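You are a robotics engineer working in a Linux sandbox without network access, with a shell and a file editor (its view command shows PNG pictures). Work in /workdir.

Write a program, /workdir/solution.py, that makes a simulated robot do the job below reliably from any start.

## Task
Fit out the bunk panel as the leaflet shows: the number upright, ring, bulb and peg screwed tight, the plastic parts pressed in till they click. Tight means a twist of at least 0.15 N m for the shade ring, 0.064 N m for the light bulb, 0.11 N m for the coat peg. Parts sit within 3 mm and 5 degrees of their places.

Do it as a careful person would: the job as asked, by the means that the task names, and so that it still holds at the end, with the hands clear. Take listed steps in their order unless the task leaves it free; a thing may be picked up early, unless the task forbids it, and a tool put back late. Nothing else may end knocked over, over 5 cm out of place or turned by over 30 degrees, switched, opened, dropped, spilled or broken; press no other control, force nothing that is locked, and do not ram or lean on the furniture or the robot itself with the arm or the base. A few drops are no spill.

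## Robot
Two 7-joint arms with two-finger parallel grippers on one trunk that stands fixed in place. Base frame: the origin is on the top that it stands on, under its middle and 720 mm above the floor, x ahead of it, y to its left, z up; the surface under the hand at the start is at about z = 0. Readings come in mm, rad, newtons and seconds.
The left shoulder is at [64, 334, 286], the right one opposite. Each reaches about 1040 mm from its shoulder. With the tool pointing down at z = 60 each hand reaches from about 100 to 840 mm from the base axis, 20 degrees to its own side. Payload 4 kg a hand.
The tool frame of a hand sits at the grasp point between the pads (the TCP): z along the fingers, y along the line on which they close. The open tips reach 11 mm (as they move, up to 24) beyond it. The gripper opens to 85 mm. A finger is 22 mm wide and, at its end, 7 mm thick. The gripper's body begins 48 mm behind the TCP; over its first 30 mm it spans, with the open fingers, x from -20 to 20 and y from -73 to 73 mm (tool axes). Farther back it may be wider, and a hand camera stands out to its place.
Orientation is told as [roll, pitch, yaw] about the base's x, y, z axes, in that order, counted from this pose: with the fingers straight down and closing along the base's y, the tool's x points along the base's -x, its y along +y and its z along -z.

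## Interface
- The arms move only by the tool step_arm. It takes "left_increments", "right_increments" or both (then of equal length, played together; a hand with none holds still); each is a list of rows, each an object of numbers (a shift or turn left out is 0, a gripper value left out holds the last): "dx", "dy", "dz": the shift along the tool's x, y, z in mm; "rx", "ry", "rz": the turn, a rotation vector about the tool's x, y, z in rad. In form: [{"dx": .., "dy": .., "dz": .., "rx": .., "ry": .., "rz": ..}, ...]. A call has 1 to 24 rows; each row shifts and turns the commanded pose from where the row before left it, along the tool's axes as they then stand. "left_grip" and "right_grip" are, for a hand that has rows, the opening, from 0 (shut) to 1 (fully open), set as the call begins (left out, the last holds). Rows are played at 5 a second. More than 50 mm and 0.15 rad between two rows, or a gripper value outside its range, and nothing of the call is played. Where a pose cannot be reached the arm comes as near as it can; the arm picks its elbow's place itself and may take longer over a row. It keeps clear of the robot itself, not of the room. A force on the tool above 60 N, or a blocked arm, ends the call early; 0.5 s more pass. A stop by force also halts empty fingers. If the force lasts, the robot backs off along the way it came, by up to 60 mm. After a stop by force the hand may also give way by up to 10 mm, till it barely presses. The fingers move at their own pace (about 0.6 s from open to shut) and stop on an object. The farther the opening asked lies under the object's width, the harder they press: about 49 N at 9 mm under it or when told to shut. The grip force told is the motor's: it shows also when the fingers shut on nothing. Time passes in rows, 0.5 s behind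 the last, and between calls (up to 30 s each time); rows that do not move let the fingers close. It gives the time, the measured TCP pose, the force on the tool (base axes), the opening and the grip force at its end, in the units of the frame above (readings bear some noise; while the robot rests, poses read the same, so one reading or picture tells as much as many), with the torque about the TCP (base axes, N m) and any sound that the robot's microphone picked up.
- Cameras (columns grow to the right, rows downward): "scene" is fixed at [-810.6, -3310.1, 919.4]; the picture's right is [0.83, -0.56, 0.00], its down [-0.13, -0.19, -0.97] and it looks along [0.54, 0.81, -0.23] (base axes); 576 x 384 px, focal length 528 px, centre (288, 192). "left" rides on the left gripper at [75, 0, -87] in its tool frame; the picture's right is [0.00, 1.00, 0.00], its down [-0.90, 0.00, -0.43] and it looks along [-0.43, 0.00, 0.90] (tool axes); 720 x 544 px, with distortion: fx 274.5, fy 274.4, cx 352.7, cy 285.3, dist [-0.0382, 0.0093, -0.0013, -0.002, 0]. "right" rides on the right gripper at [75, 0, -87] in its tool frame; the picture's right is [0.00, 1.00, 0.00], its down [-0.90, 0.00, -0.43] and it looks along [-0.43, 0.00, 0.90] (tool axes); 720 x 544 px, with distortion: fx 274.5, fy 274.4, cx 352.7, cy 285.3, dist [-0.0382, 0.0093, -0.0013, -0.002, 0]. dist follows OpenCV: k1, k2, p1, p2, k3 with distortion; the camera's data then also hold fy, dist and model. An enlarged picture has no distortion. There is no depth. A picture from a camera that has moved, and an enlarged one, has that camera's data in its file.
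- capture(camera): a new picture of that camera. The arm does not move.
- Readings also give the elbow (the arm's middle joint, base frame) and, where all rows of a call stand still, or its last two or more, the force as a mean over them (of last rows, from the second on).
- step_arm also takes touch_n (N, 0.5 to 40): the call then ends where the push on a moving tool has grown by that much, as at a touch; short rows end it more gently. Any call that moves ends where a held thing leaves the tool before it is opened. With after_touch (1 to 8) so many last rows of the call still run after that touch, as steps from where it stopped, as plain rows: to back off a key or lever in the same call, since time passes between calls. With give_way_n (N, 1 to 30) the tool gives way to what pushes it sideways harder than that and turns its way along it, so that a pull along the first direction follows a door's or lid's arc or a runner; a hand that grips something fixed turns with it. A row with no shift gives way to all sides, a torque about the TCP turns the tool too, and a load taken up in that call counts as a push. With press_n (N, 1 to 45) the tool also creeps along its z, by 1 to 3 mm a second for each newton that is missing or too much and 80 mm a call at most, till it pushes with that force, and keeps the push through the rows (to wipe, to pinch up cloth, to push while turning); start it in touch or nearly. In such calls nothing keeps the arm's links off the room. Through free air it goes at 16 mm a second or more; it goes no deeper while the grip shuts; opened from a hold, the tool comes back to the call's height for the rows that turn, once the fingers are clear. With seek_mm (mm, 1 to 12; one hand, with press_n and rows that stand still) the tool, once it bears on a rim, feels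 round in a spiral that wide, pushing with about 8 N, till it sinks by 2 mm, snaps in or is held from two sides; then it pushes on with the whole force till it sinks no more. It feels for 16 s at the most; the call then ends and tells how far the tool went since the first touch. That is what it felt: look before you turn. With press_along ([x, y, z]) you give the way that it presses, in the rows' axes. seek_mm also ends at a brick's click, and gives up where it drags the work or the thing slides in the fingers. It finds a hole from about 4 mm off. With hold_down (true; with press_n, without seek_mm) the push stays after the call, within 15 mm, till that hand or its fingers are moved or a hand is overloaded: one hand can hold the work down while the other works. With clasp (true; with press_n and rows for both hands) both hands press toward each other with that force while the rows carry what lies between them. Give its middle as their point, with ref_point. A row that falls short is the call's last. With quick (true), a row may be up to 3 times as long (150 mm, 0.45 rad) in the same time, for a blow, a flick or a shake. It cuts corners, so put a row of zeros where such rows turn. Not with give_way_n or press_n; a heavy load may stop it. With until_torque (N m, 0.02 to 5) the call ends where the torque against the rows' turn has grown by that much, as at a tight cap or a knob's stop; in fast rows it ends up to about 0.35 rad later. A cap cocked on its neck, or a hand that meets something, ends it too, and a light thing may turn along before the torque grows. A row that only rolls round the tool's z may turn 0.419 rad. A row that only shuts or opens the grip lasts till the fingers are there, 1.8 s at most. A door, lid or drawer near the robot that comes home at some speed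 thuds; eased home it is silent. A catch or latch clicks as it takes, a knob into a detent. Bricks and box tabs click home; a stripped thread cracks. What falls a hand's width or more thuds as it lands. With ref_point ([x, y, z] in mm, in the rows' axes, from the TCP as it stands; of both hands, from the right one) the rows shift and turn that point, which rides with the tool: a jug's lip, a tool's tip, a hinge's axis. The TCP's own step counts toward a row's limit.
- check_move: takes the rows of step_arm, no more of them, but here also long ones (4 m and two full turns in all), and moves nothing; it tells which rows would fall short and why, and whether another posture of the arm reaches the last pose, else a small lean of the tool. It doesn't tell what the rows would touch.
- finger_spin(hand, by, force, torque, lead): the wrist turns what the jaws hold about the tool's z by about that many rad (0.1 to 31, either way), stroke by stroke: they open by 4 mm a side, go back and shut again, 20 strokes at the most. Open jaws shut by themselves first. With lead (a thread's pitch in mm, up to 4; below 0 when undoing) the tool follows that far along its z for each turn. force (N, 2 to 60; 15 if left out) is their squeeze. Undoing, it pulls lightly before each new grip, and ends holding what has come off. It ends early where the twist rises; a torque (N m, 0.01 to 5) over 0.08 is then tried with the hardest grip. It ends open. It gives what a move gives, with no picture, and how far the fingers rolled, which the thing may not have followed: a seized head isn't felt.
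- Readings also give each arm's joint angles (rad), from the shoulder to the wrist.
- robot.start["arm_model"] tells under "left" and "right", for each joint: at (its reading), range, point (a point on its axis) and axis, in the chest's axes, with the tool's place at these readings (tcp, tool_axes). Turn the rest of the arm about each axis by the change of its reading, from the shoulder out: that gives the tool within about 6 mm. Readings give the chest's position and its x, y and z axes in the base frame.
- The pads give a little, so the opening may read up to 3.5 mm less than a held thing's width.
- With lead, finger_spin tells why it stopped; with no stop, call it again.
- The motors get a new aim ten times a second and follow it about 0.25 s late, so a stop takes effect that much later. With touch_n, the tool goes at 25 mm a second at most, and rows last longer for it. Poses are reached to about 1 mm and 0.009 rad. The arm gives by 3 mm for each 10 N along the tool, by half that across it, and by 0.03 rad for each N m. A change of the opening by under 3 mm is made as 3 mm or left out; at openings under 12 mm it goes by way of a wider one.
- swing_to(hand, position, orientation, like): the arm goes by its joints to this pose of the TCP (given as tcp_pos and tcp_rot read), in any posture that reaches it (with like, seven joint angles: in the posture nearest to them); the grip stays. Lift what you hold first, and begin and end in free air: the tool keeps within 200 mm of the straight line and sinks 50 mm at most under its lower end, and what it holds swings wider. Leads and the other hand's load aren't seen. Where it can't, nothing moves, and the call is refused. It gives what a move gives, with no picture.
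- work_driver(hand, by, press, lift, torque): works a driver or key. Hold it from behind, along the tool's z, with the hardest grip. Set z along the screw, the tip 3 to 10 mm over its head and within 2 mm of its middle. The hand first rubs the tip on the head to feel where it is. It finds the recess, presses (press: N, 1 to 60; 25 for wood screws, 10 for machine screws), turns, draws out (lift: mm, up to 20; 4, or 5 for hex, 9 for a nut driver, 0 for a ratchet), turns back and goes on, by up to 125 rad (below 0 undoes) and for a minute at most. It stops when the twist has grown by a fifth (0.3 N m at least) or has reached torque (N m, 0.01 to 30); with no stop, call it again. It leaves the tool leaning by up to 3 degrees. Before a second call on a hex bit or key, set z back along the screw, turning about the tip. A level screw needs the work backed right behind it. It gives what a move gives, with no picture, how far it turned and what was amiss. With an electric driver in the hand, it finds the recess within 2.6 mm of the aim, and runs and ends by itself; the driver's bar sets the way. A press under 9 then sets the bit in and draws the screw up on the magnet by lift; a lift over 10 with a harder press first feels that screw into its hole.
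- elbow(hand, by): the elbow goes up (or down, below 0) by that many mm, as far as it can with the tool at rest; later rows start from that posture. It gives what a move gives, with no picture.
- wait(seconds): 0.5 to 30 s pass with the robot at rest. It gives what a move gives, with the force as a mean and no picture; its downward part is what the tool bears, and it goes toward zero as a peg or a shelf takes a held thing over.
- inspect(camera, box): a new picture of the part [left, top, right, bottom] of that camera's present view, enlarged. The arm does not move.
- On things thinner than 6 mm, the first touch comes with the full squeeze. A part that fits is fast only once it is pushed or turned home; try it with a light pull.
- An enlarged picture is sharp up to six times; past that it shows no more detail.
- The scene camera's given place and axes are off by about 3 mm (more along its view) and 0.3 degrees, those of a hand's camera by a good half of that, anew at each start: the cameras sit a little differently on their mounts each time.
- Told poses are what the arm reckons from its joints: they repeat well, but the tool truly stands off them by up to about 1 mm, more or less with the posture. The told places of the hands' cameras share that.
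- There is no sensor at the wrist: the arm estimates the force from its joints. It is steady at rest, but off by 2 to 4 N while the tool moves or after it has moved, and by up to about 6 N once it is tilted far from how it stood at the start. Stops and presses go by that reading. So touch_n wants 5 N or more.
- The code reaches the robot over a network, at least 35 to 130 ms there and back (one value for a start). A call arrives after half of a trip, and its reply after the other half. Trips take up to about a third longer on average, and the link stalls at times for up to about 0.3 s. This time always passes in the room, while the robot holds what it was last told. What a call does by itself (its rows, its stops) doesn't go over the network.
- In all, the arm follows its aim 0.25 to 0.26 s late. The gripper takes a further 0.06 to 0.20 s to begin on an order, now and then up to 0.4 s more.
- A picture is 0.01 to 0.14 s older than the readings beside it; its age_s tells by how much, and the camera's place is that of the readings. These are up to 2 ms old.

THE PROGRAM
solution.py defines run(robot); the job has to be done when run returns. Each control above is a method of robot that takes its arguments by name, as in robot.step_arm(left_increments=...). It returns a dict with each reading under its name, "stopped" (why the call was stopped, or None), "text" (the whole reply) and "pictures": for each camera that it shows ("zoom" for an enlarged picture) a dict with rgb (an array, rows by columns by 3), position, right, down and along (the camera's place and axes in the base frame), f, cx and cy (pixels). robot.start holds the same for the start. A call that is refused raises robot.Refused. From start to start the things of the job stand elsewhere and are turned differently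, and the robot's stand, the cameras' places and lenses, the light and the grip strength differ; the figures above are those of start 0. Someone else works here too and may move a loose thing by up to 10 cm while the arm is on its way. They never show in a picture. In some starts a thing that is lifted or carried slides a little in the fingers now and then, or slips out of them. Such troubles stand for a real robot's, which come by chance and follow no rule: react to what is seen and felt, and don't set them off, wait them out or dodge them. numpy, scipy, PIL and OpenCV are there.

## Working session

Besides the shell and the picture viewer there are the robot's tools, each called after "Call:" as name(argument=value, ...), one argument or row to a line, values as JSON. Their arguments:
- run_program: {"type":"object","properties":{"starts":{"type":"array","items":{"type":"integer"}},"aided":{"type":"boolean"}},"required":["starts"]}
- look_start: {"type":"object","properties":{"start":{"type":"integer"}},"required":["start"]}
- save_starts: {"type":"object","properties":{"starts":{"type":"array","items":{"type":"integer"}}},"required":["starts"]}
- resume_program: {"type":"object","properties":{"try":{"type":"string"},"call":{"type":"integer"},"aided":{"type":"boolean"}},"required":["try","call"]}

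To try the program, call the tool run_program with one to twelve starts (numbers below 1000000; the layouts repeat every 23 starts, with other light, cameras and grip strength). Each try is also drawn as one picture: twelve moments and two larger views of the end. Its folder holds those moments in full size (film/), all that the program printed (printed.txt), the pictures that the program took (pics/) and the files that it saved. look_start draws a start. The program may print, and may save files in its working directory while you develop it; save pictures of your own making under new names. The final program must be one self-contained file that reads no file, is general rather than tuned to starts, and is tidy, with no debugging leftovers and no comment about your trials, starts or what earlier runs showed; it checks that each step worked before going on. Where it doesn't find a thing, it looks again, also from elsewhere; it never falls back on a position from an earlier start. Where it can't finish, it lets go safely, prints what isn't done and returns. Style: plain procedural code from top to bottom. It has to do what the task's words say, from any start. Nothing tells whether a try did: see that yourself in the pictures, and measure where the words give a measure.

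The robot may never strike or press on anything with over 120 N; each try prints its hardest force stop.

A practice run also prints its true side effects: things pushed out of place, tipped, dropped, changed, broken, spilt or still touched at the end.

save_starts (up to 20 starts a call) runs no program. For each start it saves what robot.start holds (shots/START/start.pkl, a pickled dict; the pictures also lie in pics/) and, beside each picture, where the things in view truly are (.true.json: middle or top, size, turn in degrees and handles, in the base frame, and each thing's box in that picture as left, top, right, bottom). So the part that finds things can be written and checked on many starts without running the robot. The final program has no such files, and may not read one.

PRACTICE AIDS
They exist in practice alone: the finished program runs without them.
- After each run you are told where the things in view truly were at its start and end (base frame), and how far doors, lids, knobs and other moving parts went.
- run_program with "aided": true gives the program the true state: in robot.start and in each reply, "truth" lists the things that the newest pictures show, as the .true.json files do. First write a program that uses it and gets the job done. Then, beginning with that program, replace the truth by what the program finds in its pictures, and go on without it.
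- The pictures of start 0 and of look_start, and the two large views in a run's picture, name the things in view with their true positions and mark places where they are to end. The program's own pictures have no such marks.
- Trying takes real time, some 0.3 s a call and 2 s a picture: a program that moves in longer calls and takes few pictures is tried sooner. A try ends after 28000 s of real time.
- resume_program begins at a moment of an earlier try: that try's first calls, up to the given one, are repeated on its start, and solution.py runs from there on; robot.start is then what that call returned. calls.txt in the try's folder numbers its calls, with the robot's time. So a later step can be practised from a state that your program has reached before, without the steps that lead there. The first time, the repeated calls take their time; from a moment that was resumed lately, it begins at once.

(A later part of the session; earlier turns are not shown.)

Call:
resume_program(
  try="013_start3",
  call=103,
  aided=true,
)

```text
start 3: the program ran to its end; ended at 374 s after 35 calls; force stops 0; side effects: bunk ring is still touched; picture: runs/014_start3/film.png
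truly, at the start (base frame, mm): bunk panel middle [295.0, 200.0, 18.0], turned -90.0 degrees; lamp shade middle [406.0, -305.0, 7.0], turned -67.0 degrees; shelf bracket middle [194.0, 495.0, 40.0], turned -80.0 degrees; phone ledge middle [281.0, 521.0, 38.0], turned -80.0 degrees; lamp holder middle [501.0, -215.0, 24.0], turned 163.0 degrees; shade ring middle [517.0, 590.0, 11.0], turned -102.0 degrees; module frame middle [164.0, -27.0, 9.0], turned 59.0 degrees; touch switch module middle [256.0, 7.0, 12.0], turned 55.0 degrees; wide port module middle [561.0, -89.0, 12.0], turned -28.0 degrees; slim port module middle [303.0, -112.0, 12.0], turned -34.0 degrees; cover plate middle [97.0, -172.0, 6.0], turned 46.0 degrees; bed number tile middle [323.0, -195.0, 12.0], turned 21.0 degrees; coat peg middle [462.0, 461.0, 14.0], turned 164.0 degrees; bulb stand middle [375.0, -7.0, 11.0], turned -90.0 degrees; leaflet middle [571.0, 187.0, 133.0], turned -94.0 degrees; slotted block middle [232.0, 512.0, 9.0], turned -80.0 degrees
truly, at the end (base frame, mm): bunk panel middle [277.0, 210.0, 18.0], turned -102.0 degrees; lamp shade middle [343.0, 296.0, 39.0], turned -22.0 degrees; phone ledge middle [281.0, 521.0, 38.0], turned -80.0 degrees; lamp holder middle [343.0, 296.0, 34.0], turned 167.0 degrees; shade ring middle [343.0, 296.0, 45.0], turned -156.0 degrees; module frame middle [164.0, -27.0, 9.0], turned 59.0 degrees; touch switch module middle [256.0, 7.0, 12.0], turned 55.0 degrees; wide port module middle [561.0, -89.0, 12.0], turned -28.0 degrees; slim port module middle [303.0, -112.0, 12.0], turned -34.0 degrees; cover plate middle [97.0, -172.0, 6.0], turned 46.0 degrees; bed number tile middle [323.0, -195.0, 12.0], turned 21.0 degrees;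 leaflet middle [571.0, 187.0, 133.0], turned -94.0 degrees; slotted block middle [232.0, 512.0, 9.0], turned -80.0 degrees; bulb stand middle [375.0, -7.0, 11.0], turned -90.0 degrees
start [([343.0, 297.0, 45.0], -132.0)] 1.374
free 0.06 free 0.06 free 0.12 [([343.0, 297.0, 45.0], -132.0)] 36.8
87.2 0.51 [-135.0]   | 84.2 0.71 [-138.0]   | 81.2 0.73 [-140.0]   | 77.6 0.74 [-141.0]   | 73.8 0.61 [-141.0]   | 70.4 0.54 [-141.0]   | 66.7 0.49 [-142.0]   | 62.9 0.26 [-142.0]   | 55.2 0.74 [-142.0]   | 46.6 0.85 [-148.0]   | 38.1 0.85 [-152.0]   | 29.6 0.76 [-155.0]   | 20.2 0.49 [-156.0]   | 11.4 0.22 [-156.0]   |
```

```bash
cd /workdir && ls && wc -l src/*.py dev/*.py && cat mk.sh && cat src/a_head.py src/b_shapes.py
```

```text
dev
log.txt
mk.sh
pics
runs
shots
solution.py
src
start0
summ.py
summ.txt
v
    80 src/a_head.py
   157 src/b_shapes.py
   181 src/c_vision.py
   170 src/c_wfind.py
   122 src/d_kin.py
   136 src/e_travel.py
   204 src/f_look.py
   189 src/g_plan.py
   199 src/h_handle.py
   104 src/i_fit.py
    62 dev/base.py
    14 dev/e1.py
    28 dev/e2.py
    41 dev/e3.py
    37 dev/e4.py
    15 dev/e5.py
    25 dev/e7.py
    14 dev/e8.py
    14 dev/e9.py
    13 dev/ed.py
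    26 dev/lg.py
    87 dev/log.py
    16 dev/mont.py
    27 dev/rect.py
    12 dev/resume.py
    11 dev/t_cal.py
    46 dev/t_col.py
    20 dev/t_dbg.py
    11 dev/t_err.py
    18 dev/t_face.py
    27 dev/t_find.py
    30 dev/t_fit.py
    34 dev/t_geo.py
    11 dev/t_map.py
    11 dev/t_mask.py
    17 dev/t_mast.py
    46 dev/t_par.py
    30 dev/t_plan.py
     6 dev/t_plug.py
    14 dev/t_thick.py
    13 dev/t_tri.py
    42 dev/tv.py
  2360 total
#!/bin/bash
cd /workdir; cat src/*.py dev/log.py "$@" > solution.py; python3 -c "import solution"
"""Fit out the bunk panel as the leaflet shows.

Lengths are in mm and angles in rad. A pose is a 4 x 4 matrix in the base frame.
Each part is modelled by convex solids and is found by matching that model to pictures from the
hand cameras. A part is stood upright where needed, taken from above and measured in the fingers
before it is pressed or screwed home.
"""
from functools import lru_cache
from itertools import islice, product
from types import SimpleNamespace

import cv2
import numpy as np
from scipy.optimize import least_squares
from scipy.spatial import ConvexHull
from scipy.spatial.transform import Rotation

X, Y, Z = np.eye(3)
HANDS = ("left", "right")


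class Trouble(Exception):
    """A step did not go as planned."""


# ---------------------------------------------------------------- poses

def shift(x=0.0, y=0.0, z=0.0):
    pose = np.eye(4)
    pose[:3, 3] = x, y, z
    return pose


def turn(axis, angle=1.0):
    pose = np.eye(4)
    pose[:3, :3] = cv2.Rodrigues(np.asarray(axis, float) * angle)[0]
    return pose


def inverse(pose):
    return np.linalg.inv(pose)


def apply(pose, points):
    return np.asarray(points, float) @ pose[:3, :3].T + pose[:3, 3]


def unit(vector):
    return vector / np.maximum(np.linalg.norm(vector, axis=-1, keepdims=True), 1e-9)


def rotation_between(a, b):
    """The rotation vector, in the axes of a, that turns pose a into pose b."""
    return Rotation.from_matrix(a[:3, :3].T @ b[:3, :3]).as_rotvec()


def distance(a, b):
    return float(np.linalg.norm(a[:3, 3] - b[:3, 3]))


def angle_between(a, b):
    return float(np.arccos(np.clip((np.sum(a[:3, :3] * b[:3, :3]) - 1) / 2, -1, 1)))


def between(a, b, share):
    """The pose part of the way along the straight move from a to b."""
    return shift(*((b[:3, 3] - a[:3, 3]) * share)) @ a @ turn(rotation_between(a, b), share)


def wrap(angle):
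    return (angle + np.pi) % (2 * np.pi) - np.pi


def nudge(step):
    """A pose from a shift and a rotation vector."""
    return shift(*step[:3]) @ turn(step[3:])


DOWN = turn(Y, np.pi)


# ---------------------------------------------------------------- shapes

def box(length, width, low, high, x=0.0, y=0.0):
    return np.array([[x + i * length / 2, y + j * width / 2, z]
                     for i in (-1, 1) for j in (-1, 1) for z in (low, high)])


def plug(length, width, high):
    """A box with a lead-in chamfer at its foot."""
    return np.vstack([box(length, width, 1.5, high), box(length - 3, width - 3, 0, 1.5)])


def circle(radius, z, x=0.0, y=0.0, corners=32):
    angles = np.arange(corners) * 2 * np.pi / corners
    return np.column_stack([x + radius * np.cos(angles), y + radius * np.sin(angles), np.full(corners, z)])


def lathe(*profile):
    return np.vstack([circle(radius, z) for radius, z in profile])


def rectangle(length, width, z, x=0.0, y=0.0):
    return box(length, width, z, z, x, y)[[0, 4, 6, 2]]


def plate(outline, thickness, across):
    """An upright plate from its outline; it is thin along the axis numbered `across`."""
    return np.vstack([np.insert(np.array(outline, float), across, side * thickness / 2, axis=1) for side in (-1, 1)])


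def solid(points):
    hull = ConvexHull(points)
    return SimpleNamespace(points=hull.points[hull.vertices], planes=np.unique(hull.equations.round(5), axis=0))


def creases(points):
    """The edges of a convex solid: both ends and the normals of both faces."""
    hull = ConvexHull(points)
    normals = hull.equations[:, :3]
    for i, neighbours in enumerate(hull.neighbors):
        for corner, j in enumerate(neighbours):
            if i < j and normals[i] @ normals[j] < 0.9999:
                yield *hull.points[np.delete(hull.simplices[i], corner)], normals[i], normals[j]


def lying(corners, middle, axis, angle):
    """A body turned over by this angle, resting on the level with its middle over the origin."""
    pose = turn(axis, angle)
    x, y, _ = apply(pose, middle)
    return shift(-x, -y, -apply(pose, corners)[:, 2].min()) @ pose


def stable_rests(corners, middle, symmetry):
    """The ways in which a body can lie on a level top."""
    angles, rests = np.radians(np.arange(360)), []
    for axis in (Y,) if symmetry >= 4 else (Y, X):
        ups = Rotation.from_rotvec(-angles[:, None] * axis).apply(Z)
        height = ((middle - corners) @ ups.T).max(axis=0)
        lowest = np.all([height <= np.roll(height, i) for i in range(-10, 11)], axis=0)
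        for i in np.flatnonzero(lowest):
            if (symmetry == 1 or i <= 180) and (axis is Y or i % 180):
                rests.append(lying(corners, middle, axis, angles[i]))
    return rests


def shape(colour, symmetry, solids, marks=(), holes=(), spacing=1.5):
    """A model from convex solids, with outlines of marks and holes on its level faces.

    `symmetry` tells how many times in a full turn about its z it looks the same.
    """
    edges = [edge for points in solids for edge in creases(points)]
    for line in (*marks, *holes):
        normal = Z if line[0, 2] > 0 else -Z
        edges += [(a, b, normal, normal) for a, b in zip(line, np.roll(line, 1, axis=0))]
    samples = []
    for a, b, first, second in edges:
        count = max(1, int(np.linalg.norm(b - a) / spacing) - 1)
        samples += [(a + (b - a) * t, unit(b - a), first, second) for t in np.arange(1, count + 1) / (count + 1)]
    corners = np.vstack(solids)
    middle = np.average([points.mean(axis=0) for points in solids], axis=0,
                        weights=[ConvexHull(points).volume for points in solids])
    return SimpleNamespace(colour=colour, symmetry=symmetry, solids=[solid(points) for points in solids],
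                           holes=list(holes), edges=np.array(samples), corners=corners, middle=middle,
                           radius=np.linalg.norm(corners - middle, axis=1).max(),
                           rests=stable_rests(corners, middle, symmetry))


ROUND = 24
PANEL_TOP = 24.0
LAMP_AT, TILE_AT, FRAME_AT, STUD_AT = (-98.0, 46.0), (-28.0, 50.0), (72.0, 48.0), (0.0, -78.0)
SLOT_X, SLOT_Y, BAY_PITCH = 85.0, -54.0, 29.0
MODULES = ("orange module", "blue module", "black module")
BRACKETS = ("left bracket", "right bracket")

MODULE_BODY = np.vstack([box(24, 32, 1.5, 28.5), box(21, 29, 0, 30)])
END_FOR_END = shift(z=30) @ turn(Y, np.pi)
GLOBE = [(22.5 * np.cos(a), 53.5 + 22.5 * np.sin(a)) for a in np.radians(np.arange(-78, 79, 13))]
SEVEN = np.array([[-9.4, 12.4, 23], [9.5, 12.4, 23], [9.5, 8.1, 23], [0.5, -12.6, 23], [-5.6, -12.6, 23],
                  [3.2, 7.4, 23], [-9.4, 7.4, 23]])
BRACKET = shape("brown", 1, [
    plug(9, 40, 15),
    plate([(-30, 15), (13, 15), (13, 71), (3, 71), (-30, 27)], 9, 0),
    plate([(13, 15), (23, 15), (23, 43), (13, 43)], 9, 0),
    plate([(23, 15), (34, 15), (34, 71), (23, 71)], 9, 0)])

SHAPES = {
    "leaflet": shape("paper", 2, [plate([(-96, 0), (96, 0), (0, 265)], 420, 0)], spacing=8.0),
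    "panel": shape("pine", 1, [box(300, 200, 0, PANEL_TOP), lathe((3, 24), (3, 36)) + [*STUD_AT, 0]], spacing=3.0, holes=[
        rectangle(28.6, 28.6, PANEL_TOP, *LAMP_AT), rectangle(28.6, 28.6, PANEL_TOP, *TILE_AT),
        rectangle(92.6, 42.6, PANEL_TOP, *FRAME_AT), rectangle(9.6, 40.6, PANEL_TOP, -SLOT_X, SLOT_Y),
        rectangle(9.6, 40.6, PANEL_TOP, SLOT_X, SLOT_Y)]),
    "block": shape("tan", 2, [box(244, 144, 0, 18)], spacing=4.0),
    "ledge": shape("teal", 2, [
        plate([(-115, 28), (115, 28), (115, 58), (105, 68), (-105, 68), (-115, 58)], 9, 1),
        box(160, 9, 0, 28), box(25, 9, 0, 28, -102.5), box(25, 9, 0, 28, 102.5)], spacing=3.0),
    **{name: BRACKET for name in BRACKETS},
    "cover": shape("white", 2, [np.vstack([box(114, 58, 0, 11), box(112, 56, 0, 12)])], spacing=2.0,
                   holes=[rectangle(83.6, 33.6, 12)]),
    "frame": shape("grey", 2, [plug(92, 42, 14), box(108, 54, 14, 17)], spacing=2.0,
                   holes=[rectangle(24.6, 32.6, 17, i * BAY_PITCH) for i in (-1, 0, 1)]),
    "shade": shape("green", ROUND, [lathe((28.3, 0), (29.4, 13))], marks=[circle(13.4, 0), circle(27.3, 13)],
                   holes=[circle(13.4, 2)]),
    "tile": shape("red", 4, [plug(28, 28, 12), box(35.5, 35.5, 12.3, 22.7)]),
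    "holder": shape("black", 4, [plug(28, 28, 14), lathe((24, 14), (24, 21), (23, 22)),
                                 lathe((13, 22), (13, 46.8), (11.8, 48))], marks=[circle(9, 48)]),
    **{name: shape(name.split()[0], 2, [MODULE_BODY]) for name in MODULES},
    "stand": shape("pine", 4, [box(48, 48, 0, 22)], holes=[rectangle(15.3, 15.3, 22)]),
    "bulb": shape("white", ROUND, [lathe((3, 0), (6.7, 3.3), (6.7, 20.8)), lathe((8.3, 20.8), (18.3, 42)),
                                   lathe(*GLOBE, (0.5, 76))], spacing=3.0),
    "ring": shape("white", ROUND, [lathe((18.6, 0), (18.6, 22))], holes=[circle(13.3, 22)]),
    "peg": shape("brown", ROUND, [lathe((11, 0), (11, 14), (8.3, 23)),
                                  lathe((8.3, 23), (15, 27), (15, 37), (12, 40))]),
}
SHAPES["bulb"].rests = [shift(z=4)] + [lying(SHAPES["bulb"].corners, SHAPES["bulb"].middle, Y, np.radians(angle))
                                       for angle in (71, 98)]
for fixed in ("leaflet", "panel", "block", "stand"):
    SHAPES[fixed].rests = [np.eye(4)]

MAST = [lathe((51, 0), (51, 55)), box(90, 76, 50, 90), box(210, 58, 85, 110, -31),
        np.vstack([circle(18, 105), circle(30, 780, -170)])]
COLUMNS = [lathe(*profile) + [60, y, 0] for y in (-330, 330) for profile in (((48, 0), (48, 200)), ((50, 170), (85, 250), (85, 340)))]
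FIXTURES = shape(None, 1, MAST + COLUMNS, spacing=100.0)


def tip_reach(gap):
    """How far the finger tips stand out beyond the TCP at this opening."""
    return 11 + 57.15 * (np.sqrt(1 - ((gap / 2 - 5.3) / 57.15) ** 2) - 0.759)


def gripper_solids(gap):
    """The pads, fingers, links and palm in the tool's frame."""
    tip, half = tip_reach(gap), gap / 2
    right = [box(22, 7.5, tip - 38, tip, 0, half + 3.5), box(15, 8, tip - 45, tip - 6, 0, half + 11),
             np.vstack([box(40, 38, tip - 48, tip - 40, 0, half + 15), box(40, 66, -76, -75, 0, 38)])]
    return [solid(points * [1, side, 1]) for points in right for side in (-1, 1)] + [solid(box(32, 64, -76, -49))]
```

```bash
cd /workdir && cat src/d_kin.py src/e_travel.py
```

```text
# ---------------------------------------------------------------- the arms

UPPER_ARM, FOREARM, HAND_LENGTH = 420.8, 314.3, 309.5
JOINT_LOW = np.array([-2.9, -2.1, -2.9, 0.45, -2.8, -1.9, -2.75])
JOINT_HIGH = np.array([2.9, 2.1, 2.9, 2.45, 2.8, 1.9, 2.75])
JOINT_STOP = np.array([3.03, 2.18, 3.03, 2.52, 3.03, 2.02, 3.03])


def joint_signs(job, hand):
    """The arms mirror each other; these signs make every joint turn the same way."""
    s = np.sign(job.arms[hand]["axis"][0][2])
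    return np.array([s, 1, -s, 1, -s, 1, -s])


def shoulder(job, hand):
    return np.array([*job.arms[hand]["point"][0][:2], 0.0]) + job.chest


def forward(job, hand, joints):
    """The elbow's place and the tool's pose at these joint angles."""
    a = joints * joint_signs(job, hand)
    elbow = shift(*shoulder(job, hand)) @ turn(Z, a[0]) @ turn(Y, a[1]) @ shift(z=UPPER_ARM)
    wrist = elbow @ turn(Z, a[2]) @ turn(Y, a[3]) @ shift(z=FOREARM)
    return elbow[:3, 3], wrist @ turn(Z, a[4]) @ turn(Y, a[5]) @ turn(Z, a[6] + np.pi) @ shift(z=HAND_LENGTH)


def posture(job, hand, tool):
    """Joint angles, elbow up, that reach the tool pose well within the joints' ranges, or None."""
    x, y, z = apply(tool, [0, 0, -HAND_LENGTH]) - shoulder(job, hand)
    reach = np.hypot(x, y)
    cosine = (reach ** 2 + z ** 2 - UPPER_ARM ** 2 - FOREARM ** 2) / (2 * UPPER_ARM * FOREARM)
    if abs(cosine) > 1 or reach < 150:
        return None
    heading, bend = np.arctan2(y, x), np.arccos(cosine)
    lean = np.arctan2(reach, z) - np.arctan2(FOREARM * np.sin(bend), UPPER_ARM + FOREARM * cosine)
    rest = turn(Y, -lean - bend) @ turn(Z, -heading) @ tool
    nearest = np.arctan(rest[1, 2] * rest[0, 2] / (rest[0, 2] ** 2 + 1e-9))
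    for twist in (nearest, wrap(nearest + np.pi)):
        local = turn(Z, -twist) @ rest
        pitch = np.arctan2(local[0, 2], local[2, 2])
        roll = wrap(np.arctan2(local[1, 0], local[1, 1]) + np.pi)
        joints = np.array([heading, lean, 0, bend, twist, pitch, roll]) * joint_signs(job, hand)
        if np.all((joints > JOINT_LOW) & (joints < JOINT_HIGH)):
            return joints
    return None


def follow(job, hand, joints, goal):
    """The joint angles that a straight move to this pose leads to, or None if it meets a joint's limit."""
    def offset(a, b):
        return np.r_[(b[:3, 3] - a[:3, 3]) / 300, a[:3, :3] @ rotation_between(a, b)]

    for _ in range(30):
        tool = forward(job, hand, joints)[1]
        error = offset(tool, goal)
        if np.linalg.norm(error) < 0.005:
            return joints
        slopes = np.column_stack([offset(tool, forward(job, hand, joints + 1e-3 * e)[1]) for e in np.eye(7)]) / 1e-3
        step = slopes.T @ np.linalg.solve(slopes @ slopes.T + 1e-3 * np.eye(6), error)
        joints = joints + step * min(1.0, 0.15 / np.abs(step).max())
        if np.any(np.abs(joints) > JOINT_STOP):
            return None
    return None


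def call(job, control, **arguments):
    """Work one of the robot's controls and keep its readings."""
    reply = getattr(job.robot, control)(**arguments)
    job.readings.update(reply)
    return reply


def tool_pose(job, hand):
    pose = shift(*job.readings[hand + "_tcp_pos"])
    pose[:3, :3] = Rotation.from_euler("xyz", job.readings[hand + "_tcp_rot"]).as_matrix()
    return pose @ DOWN


def joints_now(job, hand):
    return np.array(job.readings[hand + "_joint angles"])


def finger_gap(job, hand):
    return job.readings[hand + "_finger_gap"]


def rows_between(start, goal, pace):
    """Rows for a straight move, each at most `pace` mm long."""
    way, rotation = goal[:3, 3] - start[:3, 3], rotation_between(start, goal)
    count = int(max(1, np.ceil(np.linalg.norm(way) / pace), np.ceil(np.linalg.norm(rotation) / 0.12)))
    rows = []
    for i in range(count):
        axes = (start @ turn(rotation, i / count))[:3, :3]
        values = np.r_[axes.T @ way, rotation] / count
        rows.append(dict(zip(("dx", "dy", "dz", "rx", "ry", "rz"), values.tolist())))
    return rows


def play(job, hand, rows, opening=None, **options):
    """Play rows on one hand, with the fingers set to `opening` mm. Gives the last reply."""
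    if opening is not None:
        options[hand + "_grip"] = float(np.clip(opening / 85, 0, 1))
    for i in range(0, len(rows), 24):
        reply = call(job, "step_arm", **{hand + "_increments": rows[i:i + 24]}, **options)
        if reply["stopped"]:
            break
    return reply


def move(job, hand, goal, pace=35.0, **options):
    return play(job, hand, rows_between(tool_pose(job, hand), goal, pace), **options)


def set_fingers(job, hand, opening):
    return play(job, hand, [{}] * 3, opening)


def swing(job, hand, goal, joints):
    angles = Rotation.from_matrix((goal @ DOWN)[:3, :3]).as_euler("xyz")
    return call(job, "swing_to", hand=hand, position=goal[:3, 3].tolist(), orientation=angles.tolist(),
                like=joints.tolist())


# ---------------------------------------------------------------- keeping clear

PARKED = {hand: shift(300, side * 565, 330) @ turn(Z, -side * np.pi / 2) @ DOWN for hand, side in zip(HANDS, (1, -1))}


@lru_cache(maxsize=None)
def hand_spheres(*gaps):
    """Spheres (x, y, z, radius) in the tool's frame that cover the hand at each of these openings."""
    half = [(0, 50, -68, 23), (0, 18, -68, 23), (58, 18, -158, 38)]
    for gap in gaps:
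        tip, pad = tip_reach(gap), gap / 2
        half += [(x, pad + y, tip - 1, 1) for x in (-10, -3, 3, 10) for y in (1, 6)]
        half += [(x, pad + 3.5, tip - z, 3.5) for x in (-7.5, 0, 7.5) for z in (5, 12, 19, 26, 34)]
        half += [(0, pad + 8, tip - z, 7.5) for z in (14, 24, 34)]
        half += [(x, pad + 18, tip - 54, 17) for x in (-5, 5)]
    body = [(82, 0, -103, 30), (50, 0, -108, 25), (0, 0, -108, 44)] + [(0, 0, -z, 55) for z in (150, 190, 230, 270)]
    return np.vstack([half, np.array(half) * [1, -1, 1, 1], body])


def carried_spheres(job, hand):
    """Spheres in the tool's frame that cover the hand as it is, with what it holds."""
    spheres = hand_spheres(round(finger_gap(job, hand)))
    if job.held is None or job.held.hand != hand:
        return spheres
    outline = SHAPES[job.held.name].edges[:, 0]
    outline = apply(inverse(job.held.grip), outline[::len(outline) // 150 + 1])
    return np.vstack([spheres, np.column_stack([outline, np.zeros(len(outline))])])


def clearance(job, centres, radii, skip=()):
    """The least room between these spheres and the things on the table, up to 40 mm."""
    least = 40.0
    for model, pose in [(FIXTURES, np.eye(4)), *scenery(job, *skip)]:
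        local = (centres - pose[:3, 3]) @ pose[:3, :3]
        near = np.linalg.norm(local - model.middle, axis=1) - radii < model.radius + least
        for body in model.solids if near.any() else ():
            heights = (local[near] @ body.planes[:, :3].T + body.planes[:, 3]).max(axis=1)
            least = min(least, np.min(heights - radii[near]))
    return least


def scenery(job, *skip):
    """The models and poses of all the things whose places are known, but for these."""
    return [(SHAPES[name], pose) for name, pose in job.places.items() if name not in skip]


def room_at(job, hand, tool, spheres, skip=(), joints=None):
    """The room that hand and arm have with the tool at this pose; below 0 where they don't fit or reach."""
    centres, radii = apply(tool, spheres[:, :3]), spheres[:, 3]
    above_table = np.min(centres[:, 2] - radii)
    if joints is None and above_table > 1:
        joints = posture(job, hand, tool)
    if joints is None or above_table <= 1:
        return -100.0
    elbow, wrist = forward(job, hand, joints)[0], apply(tool, [0, 0, -HAND_LENGTH])
    arm = np.vstack([np.linspace(shoulder(job, hand), elbow, 7)[3:], np.linspace(elbow, wrist, 6)[1:]])
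    return clearance(job, np.vstack([centres, arm]), np.r_[radii, np.full(len(arm), 60)], skip)


def straight_way(job, hand, joints, start, goal, spheres):
    """The joint angles at the end of a straight move, or None if it isn't clear."""
    last = follow(job, hand, joints, goal)
    if last is None:
        return None
    rooms = [room_at(job, hand, between(start, goal, share), spheres, joints=joints + share * (last - joints))
             for share in np.linspace(0, 1, int(distance(start, goal) / 20 + angle_between(start, goal) / 0.15) + 2)]
    return last if min(rooms) >= min(12, rooms[0] - 1, rooms[-1] - 1) else None


def swing_way(job, hand, first, last, spheres):
    """Postures that divide a swing into gentle arcs, or None if it isn't clear."""
    postures = np.linspace(first, last, int(np.abs(last - first).max() / 0.1) + 6)
    tools = [forward(job, hand, joints)[1] for joints in postures]
    path = np.array([tool[:3, 3] for tool in tools])
    if path[:, 2].min() < 50 or any(room_at(job, hand, tool, spheres, joints=joints) < 18
                                    for tool, joints in zip(tools, postures)):
        return None
    bulge = np.linalg.norm(path - np.linspace(path[0], path[-1], len(path)), axis=1).max()
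    sag = min(path[0, 2], path[-1, 2]) - path[:, 2].min()
    return np.linspace(first, last, int(np.sqrt(max(bulge / 150, sag / 30))) + 2)[1:]


def raised(job, hand, pose, height):
    """The pose lifted to this height, and drawn toward the shoulder if the arm's reach asks for it."""
    pose = shift(z=max(0.0, height - pose[2, 3])) @ pose
    inward = unit((shoulder(job, hand) - apply(pose, [0, 0, -HAND_LENGTH])) * [1, 1, 0])
    for pull in (0, 50, 100, 170, -50):
        if posture(job, hand, shift(*(pull * inward)) @ pose) is not None:
            return shift(*(pull * inward)) @ pose
    return pose


def go(job, hand, goal, **options):
    """A straight move that has to get through."""
    for slack in (0.2, 2.0):
        if distance(tool_pose(job, hand), goal) > slack or angle_between(tool_pose(job, hand), goal) > slack / 70:
            stopped = move(job, hand, goal, **options)["stopped"]
            if stopped:
                raise Trouble(f"the {hand} arm was stopped ({stopped})")
    if distance(tool_pose(job, hand), goal) > 8:
        raise Trouble(f"the {hand} arm did not get there")


def travel(job, hand, goal):
    """Bring the tool to this pose by a clear way, with the other arm parked."""
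    other = HANDS[1 - HANDS.index(hand)]
    if goal is not PARKED[hand] and distance(tool_pose(job, other), PARKED[other]) > 20:
        travel(job, other, PARKED[other])
    spheres, wanted = carried_spheres(job, hand), posture(job, hand, goal)
    if wanted is None:
        raise Trouble(f"the {hand} arm does not reach")
    start, joints = tool_pose(job, hand), joints_now(job, hand)
    if np.abs(wanted - joints).max() < 1.0:
        last = straight_way(job, hand, joints, start, goal, spheres)
        if last is not None and np.abs(wanted - last).max() < 0.3:
            return go(job, hand, goal)
    for height in (0, 100, 130, 170, 220, 280, 340, 400):
        up, over = raised(job, hand, start, height), raised(job, hand, goal, height)
        first, last = straight_way(job, hand, joints, start, up, spheres), posture(job, hand, over)
        if first is None or last is None or straight_way(job, hand, last, over, goal, spheres) is None:
            continue
        if swing_way(job, hand, first, last, spheres) is None:
            continue
        go(job, hand, up)
        start, joints = tool_pose(job, hand), joints_now(job, hand)
        stages = swing_way(job, hand, joints, last, spheres)
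        if stages is None:
            continue
        for pose, stage in zip([forward(job, hand, stage)[1] for stage in stages[:-1]] + [over], stages):
            stopped = swing(job, hand, pose, stage)["stopped"]
            if stopped:
                raise Trouble(f"the {hand} arm was stopped ({stopped})")
        return go(job, hand, goal)
    raise Trouble(f"no clear way for the {hand} arm")
```

```bash
cd /workdir && cat src/c_vision.py src/c_wfind.py
```

```text
# ---------------------------------------------------------------- pictures

def project(picture, points):
    local = (points - picture.pose[:3, 3]) @ picture.pose[:3, :3]
    return picture.f * local[..., :2] / np.maximum(local[..., 2:], 5.0) + picture.centre


def on_level(picture, pixel, height):
    """Where the ray through a pixel meets the level at this height."""
    ray = picture.pose[:3, :3] @ np.r_[(np.asarray(pixel) - picture.centre) / picture.f, 1.0]
    return picture.pose[:3, 3] + ray * (height - picture.pose[2, 3]) / min(ray[2], -0.05)


def camera_pose(data):
    pose = np.eye(4)
    pose[:3] = np.column_stack([data["right"], data["down"], data["along"], data["position"]])
    return pose


def lens_of(data):
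    return SimpleNamespace(size=np.array(data["rgb"].shape[1::-1], float), f=data["f"],
                           centre=np.array([data["cx"], data["cy"]]))


def take_picture(job, hand, points=None, margin=0.0):
    """An undistorted picture from a hand: its whole view, or enlarged round these points."""
    lens = job.lenses[hand]
    size = lens.size
    low, high = np.zeros(2), size
    if points is not None:
        view = SimpleNamespace(pose=tool_pose(job, hand) @ job.mount[hand], f=lens.f, centre=lens.centre)
        pixels = np.clip(project(view, np.vstack([points + s * margin * a for a in (X, Y) for s in (-1, 1)])), 0, size)
        half = size / 2 * np.clip(np.max(np.ptp(pixels, axis=0) / size) * 1.1, 0.18, 1)
        middle = np.clip((pixels.min(axis=0) + pixels.max(axis=0)) / 2, half, size - half)
        low, high = middle - half, middle + half
    data = job.robot.inspect(camera=hand, box=[int(v) for v in (*low, *high)])["pictures"]["zoom"]
    told = camera_pose(data)
    return SimpleNamespace(rgb=np.asarray(data["rgb"], np.float32), f=data["f"], told=told, hand=hand,
                           centre=np.array([data["cx"], data["cy"]]) - 0.5, pose=told @ job.camera_error[hand],
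                           tool=told @ inverse(job.mount[hand]), gripper=gripper_solids(finger_gap(job, hand)),
                           colours=None)


def paint(mask, pixels, value):
    corners = cv2.convexHull(np.clip(pixels * 8, -1e6, 1e6).round().astype(np.int32))
    cv2.fillConvexPoly(mask, corners, value, shift=3)


def paint_solids(mask, picture, solids, pose, value):
    for body in solids:
        points = apply(pose, body.points)
        ahead = (points - picture.pose[:3, 3]) @ picture.pose[:3, 2] > 5
        if ahead.sum() > 2:
            paint(mask, project(picture, points[ahead]), value)


# ---------------------------------------------------------------- measuring by edges

def hidden(eye, points, solids, pose, swell):
    """Which points these solids, grown by `swell` mm, hide from the eye."""
    eye, points = apply(inverse(pose), eye), apply(inverse(pose), points)
    result = np.zeros(len(points), bool)
    for body in solids:
        height = body.planes[:, :3] @ eye + body.planes[:, 3] - swell
        rate = (points - eye) @ body.planes[:, :3].T
        crossing = -height / np.where(np.abs(rate) < 1e-9, 1e-9, rate)
        enters = np.where(rate < 0, crossing, 0).max(axis=1)
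        leaves = np.where(rate >= 0, crossing, 1).min(axis=1)
        result |= enters < np.minimum(leaves, 1)
    return result


def visible_edges(model, pose, picture, others):
    """Points on the model's edges that the picture shows, the edges' normals there, and weights."""
    points, along, first, second = model.edges.transpose(1, 0, 2)
    eye = picture.pose[:3, 3]
    sight = unit(apply(inverse(pose), eye) - points)
    facing_first, facing_second = np.sum(sight * first, axis=1), np.sum(sight * second, axis=1)
    bend = np.sum(first * second, axis=1)
    outline, drawn = facing_first * facing_second < 0, bend > 0.99995
    inner = ((bend < 0.85) | drawn) & (facing_first > 0.1) & (facing_second > 0.1)
    chosen = np.flatnonzero(outline | inner)
    places = apply(pose, points[chosen])
    pixels = project(picture, places)
    keep = np.all((pixels > 6) & (pixels < np.array(picture.rgb.shape[1::-1]) - 6), axis=1)
    chosen, places = chosen[keep], places[keep]
    beside = apply(pose, points[chosen] + 0.3 * unit(first[chosen] + second[chosen]))
    keep = drawn[chosen] | ~hidden(eye, beside, model.solids, pose, 0.0)
    keep &= ~hidden(eye, places, picture.gripper, picture.tool, 0.8)
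    for other, other_pose in others:
        keep &= ~hidden(eye, beside, other.solids, other_pose, 0.1)
    chosen, places = chosen[keep], places[keep]
    tangent = unit(project(picture, apply(pose, points[chosen] + along[chosen])) - project(picture, places))
    return points[chosen], tangent[:, ::-1] * [1, -1], np.where(outline | drawn, 1.0, 0.5)[chosen]


def edge_strength(picture, pixels, normals, offsets):
    """The change of colour across each edge point, at these offsets along its normal."""
    def colours(across):
        total = 0
        for along in (-3, -1.5, 0, 1.5, 3):
            at = (pixels + along * normals[:, ::-1] * [1, -1])[:, None] + across[:, None] * normals[:, None]
            total += cv2.remap(picture.rgb, at.astype(np.float32), None, cv2.INTER_LINEAR,
                               borderMode=cv2.BORDER_REPLICATE)
        return total / 5
    return np.linalg.norm(colours(offsets + 1.0) - colours(offsets - 1.0), axis=2)


def match_edges(model, pose, picture, others, reach):
    """Pair the model's visible edge points with the picture's edges within `reach` mm."""
    points, normals, weights = visible_edges(model, pose, picture, others)
    if len(points) < 5:
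        return None
    places = apply(pose, points)
    pixels = project(picture, places)
    scale = picture.f / np.median((places - picture.pose[:3, 3]) @ picture.pose[:3, 2])
    span = max(reach * scale, 2.0)
    offsets = np.linspace(-span, span, 41)
    strength = edge_strength(picture, pixels, normals, offsets)
    before, here, after = strength[:, :-2], strength[:, 1:-1], strength[:, 2:]
    worth = ((here >= before) & (here > after)) * here / (here + 25) * np.exp(-2 * (offsets[1:-1] / span) ** 2)
    best = np.arange(len(points)), worth.argmax(axis=1)
    fine = (after[best] - before[best]) / np.maximum(4 * here[best] - 2 * before[best] - 2 * after[best], 1e-6)
    found = offsets[1:-1][best[1]] + np.clip(fine, -0.5, 0.5) * (offsets[1] - offsets[0])
    clear = (worth[best] > 0) * here[best] ** 2 / (here[best] ** 2 + 10 ** 2)
    return SimpleNamespace(picture=picture, points=points, normals=normals, weights=weights, clear=clear, scale=scale,
                           span=span, strength=strength, level=np.sum(pixels * normals, axis=1), found=found)


def edge_shift(match, pose):
    """How many pixels each matched point moves along its normal when the model takes this pose."""
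    return np.sum(project(match.picture, apply(pose, match.points)) * match.normals, axis=1) - match.level


def measure(model, pose, pictures, spread, others=(), axes=np.eye(4), reach=4.0):
    """Fit a model's edges to pictures.

    `spread` tells how far the given pose may be off, in shift and turn about these axes.
    Gives the pose and the share of the model's edges that the pictures bear out.
    """
    frame = axes.copy()
    frame[:3, 3] = apply(pose, model.middle)

    def posed(step):
        return frame @ nudge(step * spread) @ inverse(frame) @ pose

    def linearised(step, within):
        matches = [m for m in (match_edges(model, posed(step), p, others, within) for p in pictures) if m]
        probes = [posed(step + 0.01 * e) for e in np.eye(6)]
        return matches, [np.column_stack([edge_shift(m, probe) for probe in probes]) / 0.01 for m in matches]

    step = np.zeros(6)
    matches, slopes = linearised(step, reach)
    random = np.random.default_rng(0)
    for width in (0.8, 0.4, 0.2, 0.1):
        trials = step + width * random.normal(size=(500, 6)) * np.linspace(0, 1, 500)[:, None] ** 0.3
        score = -0.003 * np.sum(trials ** 2, axis=1)
        for m, slope in zip(matches, slopes):
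            soft = cv2.GaussianBlur(m.strength / (m.strength + 25), (0, 1), 0.3 + 2.5 * width)
            index = np.clip(np.rint(20 + 20 * trials @ slope.T / m.span), 0, 40).astype(int)
            score += soft[np.arange(len(soft)), index] @ m.weights / sum(k.weights.sum() for k in matches)
        step = trials[score.argmax()]
    agreement = 0.0
    for within in (reach / 2.5, 1.0, 0.8):
        matches, slopes = linearised(step, within)
        if not matches:
            return pose, 0.0
        slope = np.vstack([s / m.scale for m, s in zip(matches, slopes)])
        wanted = np.concatenate([m.found / m.scale for m in matches])
        trust = np.concatenate([m.weights * m.clear for m in matches])
        noise = np.concatenate([np.full(len(m.found), max(0.3, 0.8 / m.scale, within / 3)) for m in matches])
        change = np.zeros(6)
        for _ in range(6):
            closeness = 1 / (1 + ((wanted - slope @ change) / noise) ** 2)
            weight = trust * closeness ** 2 / noise ** 2
            change = np.linalg.solve(slope.T * weight @ slope + np.eye(6), slope.T @ (weight * wanted) - step)
        step = step + change
        agreement = float(trust @ closeness / sum(m.weights.sum() for m in matches))
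    return posed(step), agreement



# ---------------------------------------------------------------- finding by colour

TABLE_LOW, TABLE_HIGH = np.array([-70, -800]), np.array([760, 850])
TABLE_COLOUR = np.array([160, 195, 220], np.float32) / 255
HUE_SATURATION_VALUE = {
    "red": ((-20, 12), (0.15, 1), (0.2, 2)), "orange": ((16, 62), (0.4, 1), (0.4, 2)),
    "brown": ((5, 30), (0.25, 1), (0.08, 0.62)), "tan": ((15, 36), (0.3, 0.8), (0.3, 1.1)),
    "pine": ((31, 100), (0.1, 0.58), (0.3, 2)), "green": ((120, 165), (0.25, 1), (0.08, 0.8)),
    "teal": ((162, 194), (0.3, 1), (0.12, 1.1)), "blue": ((212, 232), (0.45, 1), (0.2, 2)),
    "black": ((-30, 330), (0, 0.5), (0, 0.42)), "grey": ((-30, 330), (0, 0.19), (0.15, 0.92))}


def on_table(points):
    return bool(np.all((points[..., :2] > TABLE_LOW) & (points[..., :2] < TABLE_HIGH)))


def colour_masks(picture):
    """A mask for each colour, judged against the table nearby so that light and colour cast drop out."""
    rgb = cv2.GaussianBlur(picture.rgb, (0, 0), 0.8) + 1
    red, green, blue = rgb.transpose(2, 0, 1)
    tint = 1 - red / blue
    bluish = (tint > 0.07) & (tint < 0.45) & (green > red) & (green < 1.06 * blue) & (blue > 70)
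    if bluish.mean() < 0.01:
        table = TABLE_COLOUR * 255
    else:
        usual = np.median(rgb[bluish], axis=0)
        alike = (bluish & (np.abs(tint / (1 - usual[0] / usual[2]) - 1) < 0.45)).astype(np.float32)[..., None]
        sums = cv2.blur(cv2.blur(np.dstack([rgb * alike, alike]), (61, 61)), (61, 61))
        table = (sums[..., :3] + 0.05 * usual) / (sums[..., 3:] + 0.05)
    hue, saturation, value = cv2.cvtColor(rgb / table * TABLE_COLOUR, cv2.COLOR_RGB2HSV).transpose(2, 0, 1)
    tones = (hue + 30) % 360 - 30, saturation, value
    masks = {colour: np.all([(tone >= low) & (tone <= high) for tone, (low, high) in zip(tones, limits)], axis=0)
             for colour, limits in HUE_SATURATION_VALUE.items()}
    paleness = 1 - tint / (1 - table[..., 0] / table[..., 2])
    masks["white"] = (paleness > 0.45) & (saturation < 0.2) & (value > 0.8)
    paper = (paleness > 0.6) & (saturation < 0.2) & (value > 0.65)
    masks["paper"] = paper | (masks["pine"] & (cv2.blur(paper.astype(np.float32), (61, 61)) > 0.2))
    masks["table"] = (np.abs(hue - 207) < 18) & (np.abs(saturation - 0.27) < 0.15) & (value > 0.45)
    return masks


def free_view(picture, others):
    """The part of a picture that neither the robot nor these things hide."""
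    mask = np.ones(picture.rgb.shape[:2], np.uint8)
    paint_solids(mask, picture, picture.gripper, picture.tool, 0)
    mask = cv2.erode(mask, np.ones((7, 7)))
    for model, pose in [(FIXTURES, np.eye(4)), *others]:
        paint_solids(mask, picture, model.solids, pose, 0)
    return cv2.erode(mask, np.ones((3, 3))) > 0


def coloured_view(picture, model, free):
    """The model's colour in a picture, at a size that just shows the model's shape."""
    if picture.colours is None:
        picture.colours = colour_masks(picture)
    size = min(1.0, 30 * picture.pose[2, 3] / (picture.f * model.radius))
    coloured, free = (cv2.resize(mask.astype(np.float32), None, fx=size, fy=size, interpolation=cv2.INTER_AREA)
                      for mask in (picture.colours[model.colour] & free, free))
    return SimpleNamespace(pose=picture.pose, f=picture.f * size, centre=(picture.centre + 0.5) * size - 0.5,
                           coloured=coloured, free=free)


def colour_contrast(model, pose, views):
    """How much more of the model's colour there is within its outline than just round it."""
    total, seen = 0.0, 0.0
    for view in views:
        corners = apply(pose, model.corners)
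        if ((corners - view.pose[:3, 3]) @ view.pose[:3, 2]).min() < -0.5 * model.radius:
            continue
        pixels = project(view, corners)
        low = np.maximum(pixels.min(axis=0) - 5, 0).astype(int)
        high = np.minimum(pixels.max(axis=0) + 6, view.free.shape[::-1]).astype(int)
        if np.any(high - low < 8):
            continue
        window = SimpleNamespace(pose=view.pose, f=view.f, centre=view.centre - low)
        inside = np.zeros((high - low)[::-1], np.uint8)
        paint_solids(inside, window, model.solids, pose, 1)
        around = cv2.dilate(inside, np.ones((7, 7))) - inside
        whole = inside.sum()
        for hole in model.holes if pose[2, 2] > 0.9 else ():
            paint(inside, project(window, apply(pose, hole)), 0)
        coloured, free = (image[low[1]:high[1], low[0]:high[0]] for image in (view.coloured, view.free))
        shown = np.vdot(free, inside)
        weight = shown / (inside.sum() + 1) * np.sqrt(whole)
        total += weight * (np.vdot(coloured, inside) / (shown + 1) - np.vdot(coloured, around) / (np.vdot(free, around) + 1))
        seen += weight
    return total / (seen + 5)


def coloured_spots(model, views, height):
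    """Places on the table where a view shows a patch of the model's colour, the likeliest first."""
    spots = []
    for view in views:
        patches = cv2.morphologyEx((view.coloured > 0.5).astype(np.uint8), cv2.MORPH_CLOSE, np.ones((3, 3)))
        _, _, stats, middles = cv2.connectedComponentsWithStats(patches)
        for area, middle in zip(stats[1:, cv2.CC_STAT_AREA], middles[1:]):
            spot = on_level(view, middle, height)
            share = area * (np.linalg.norm(spot - view.pose[:3, 3]) / view.f / model.radius) ** 2
            if area > 15 and 0.08 < share < 9 and on_table(spot):
                spots.append((abs(np.log(share / 1.5)), spot[:2]))
    chosen = []
    for _, spot in sorted(spots, key=lambda entry: entry[0]):
        if all(np.linalg.norm(spot - other) > 0.4 * model.radius for other in chosen):
            chosen.append(spot)
    return chosen[:30]


def climb(model, pose, views):
    """Slide and turn a model on its level till its outline suits the colours best."""
    best = colour_contrast(model, pose, views)
    for step in model.radius * np.array([0.25, 0.1, 0.04]):
        for _ in range(8):
            middle = shift(*apply(pose, model.middle))
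            moves = [shift(*(sign * step * axis)) for axis in (X, Y) for sign in (-1, 1)]
            moves += [middle @ turn(Z, sign * step / model.radius) @ inverse(middle) for sign in (-1, 1)]
            scores = [colour_contrast(model, change @ pose, views) for change in moves]
            if max(scores) <= best:
                break
            best, pose = max(scores), moves[np.argmax(scores)] @ pose
    return pose, best


def best_turned(model, rest, spot, views):
    """The model in this rest at this spot, turned the way that suits the colours best."""
    span = 2 * np.pi / (model.symmetry if abs(rest[2, 2]) > 0.99 else 1)
    poses = [shift(*spot) @ turn(Z, yaw) @ rest for yaw in np.arange(0, span - 0.01, np.pi / 8)]
    return max(((pose, colour_contrast(model, pose, views)) for pose in poses), key=lambda entry: entry[1])


def colour_views(model, pictures, others, level=0.0):
    masked = [(other, pose) for other, pose in others
              if other.colour == model.colour or (other.radius > 130 and (level == 0 or other.colour == "paper"))]
    return [coloured_view(picture, model, free_view(picture, masked)) for picture in pictures]


def search(model, pictures, others, spots=None, level=0.0):
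    """Search pictures for a model that rests at this level. Gives its pose, or None, and a score."""
    def leading(entries, count):
        return sorted(entries, key=lambda entry: -entry[1])[:count]

    views = colour_views(model, pictures, others, level)
    if spots is None:
        spots = coloured_spots(model, views, level + min(model.middle[2], 25))
    guesses = [leading([best_turned(model, rest, (*spot, level), views) for rest in model.rests], 1)[0]
               for spot in spots]
    best, best_score = None, 0.0
    for lead, lead_contrast in leading([climb(model, pose, views) for pose, _ in leading(guesses, 8)], 4):
        if lead_contrast < 1.2 * best_score:
            break
        spot = (*apply(lead, model.middle)[:2], level)
        for rest in model.rests:
            pose, contrast = climb(model, best_turned(model, rest, spot, views)[0], views)
            if contrast < 0.6 * lead_contrast:
                continue
            slack = 0.04 * model.radius + 2
            spread = np.array([slack, slack, 1.0, 0.003, 0.003, 2 * slack / model.radius])
            middle = shift(*apply(pose, model.middle))
            for yaw in np.arange(4) * np.pi / 2:
                guess = middle @ turn(Z, yaw) @ inverse(middle) @ pose
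                if colour_contrast(model, guess, views) < 0.75 * contrast:
                    continue
                found, agreement = measure(model, guess, pictures, spread, others, reach=slack)
                score = colour_contrast(model, found, views) * agreement * (1.0 if found[2, 2] > 0.9 else 0.85)
                if score > best_score and on_table(apply(found, model.corners)):
                    best, best_score = found, score
                if model.symmetry >= 4 and abs(rest[2, 2]) > 0.99:
                    break
    return best, best_score
```

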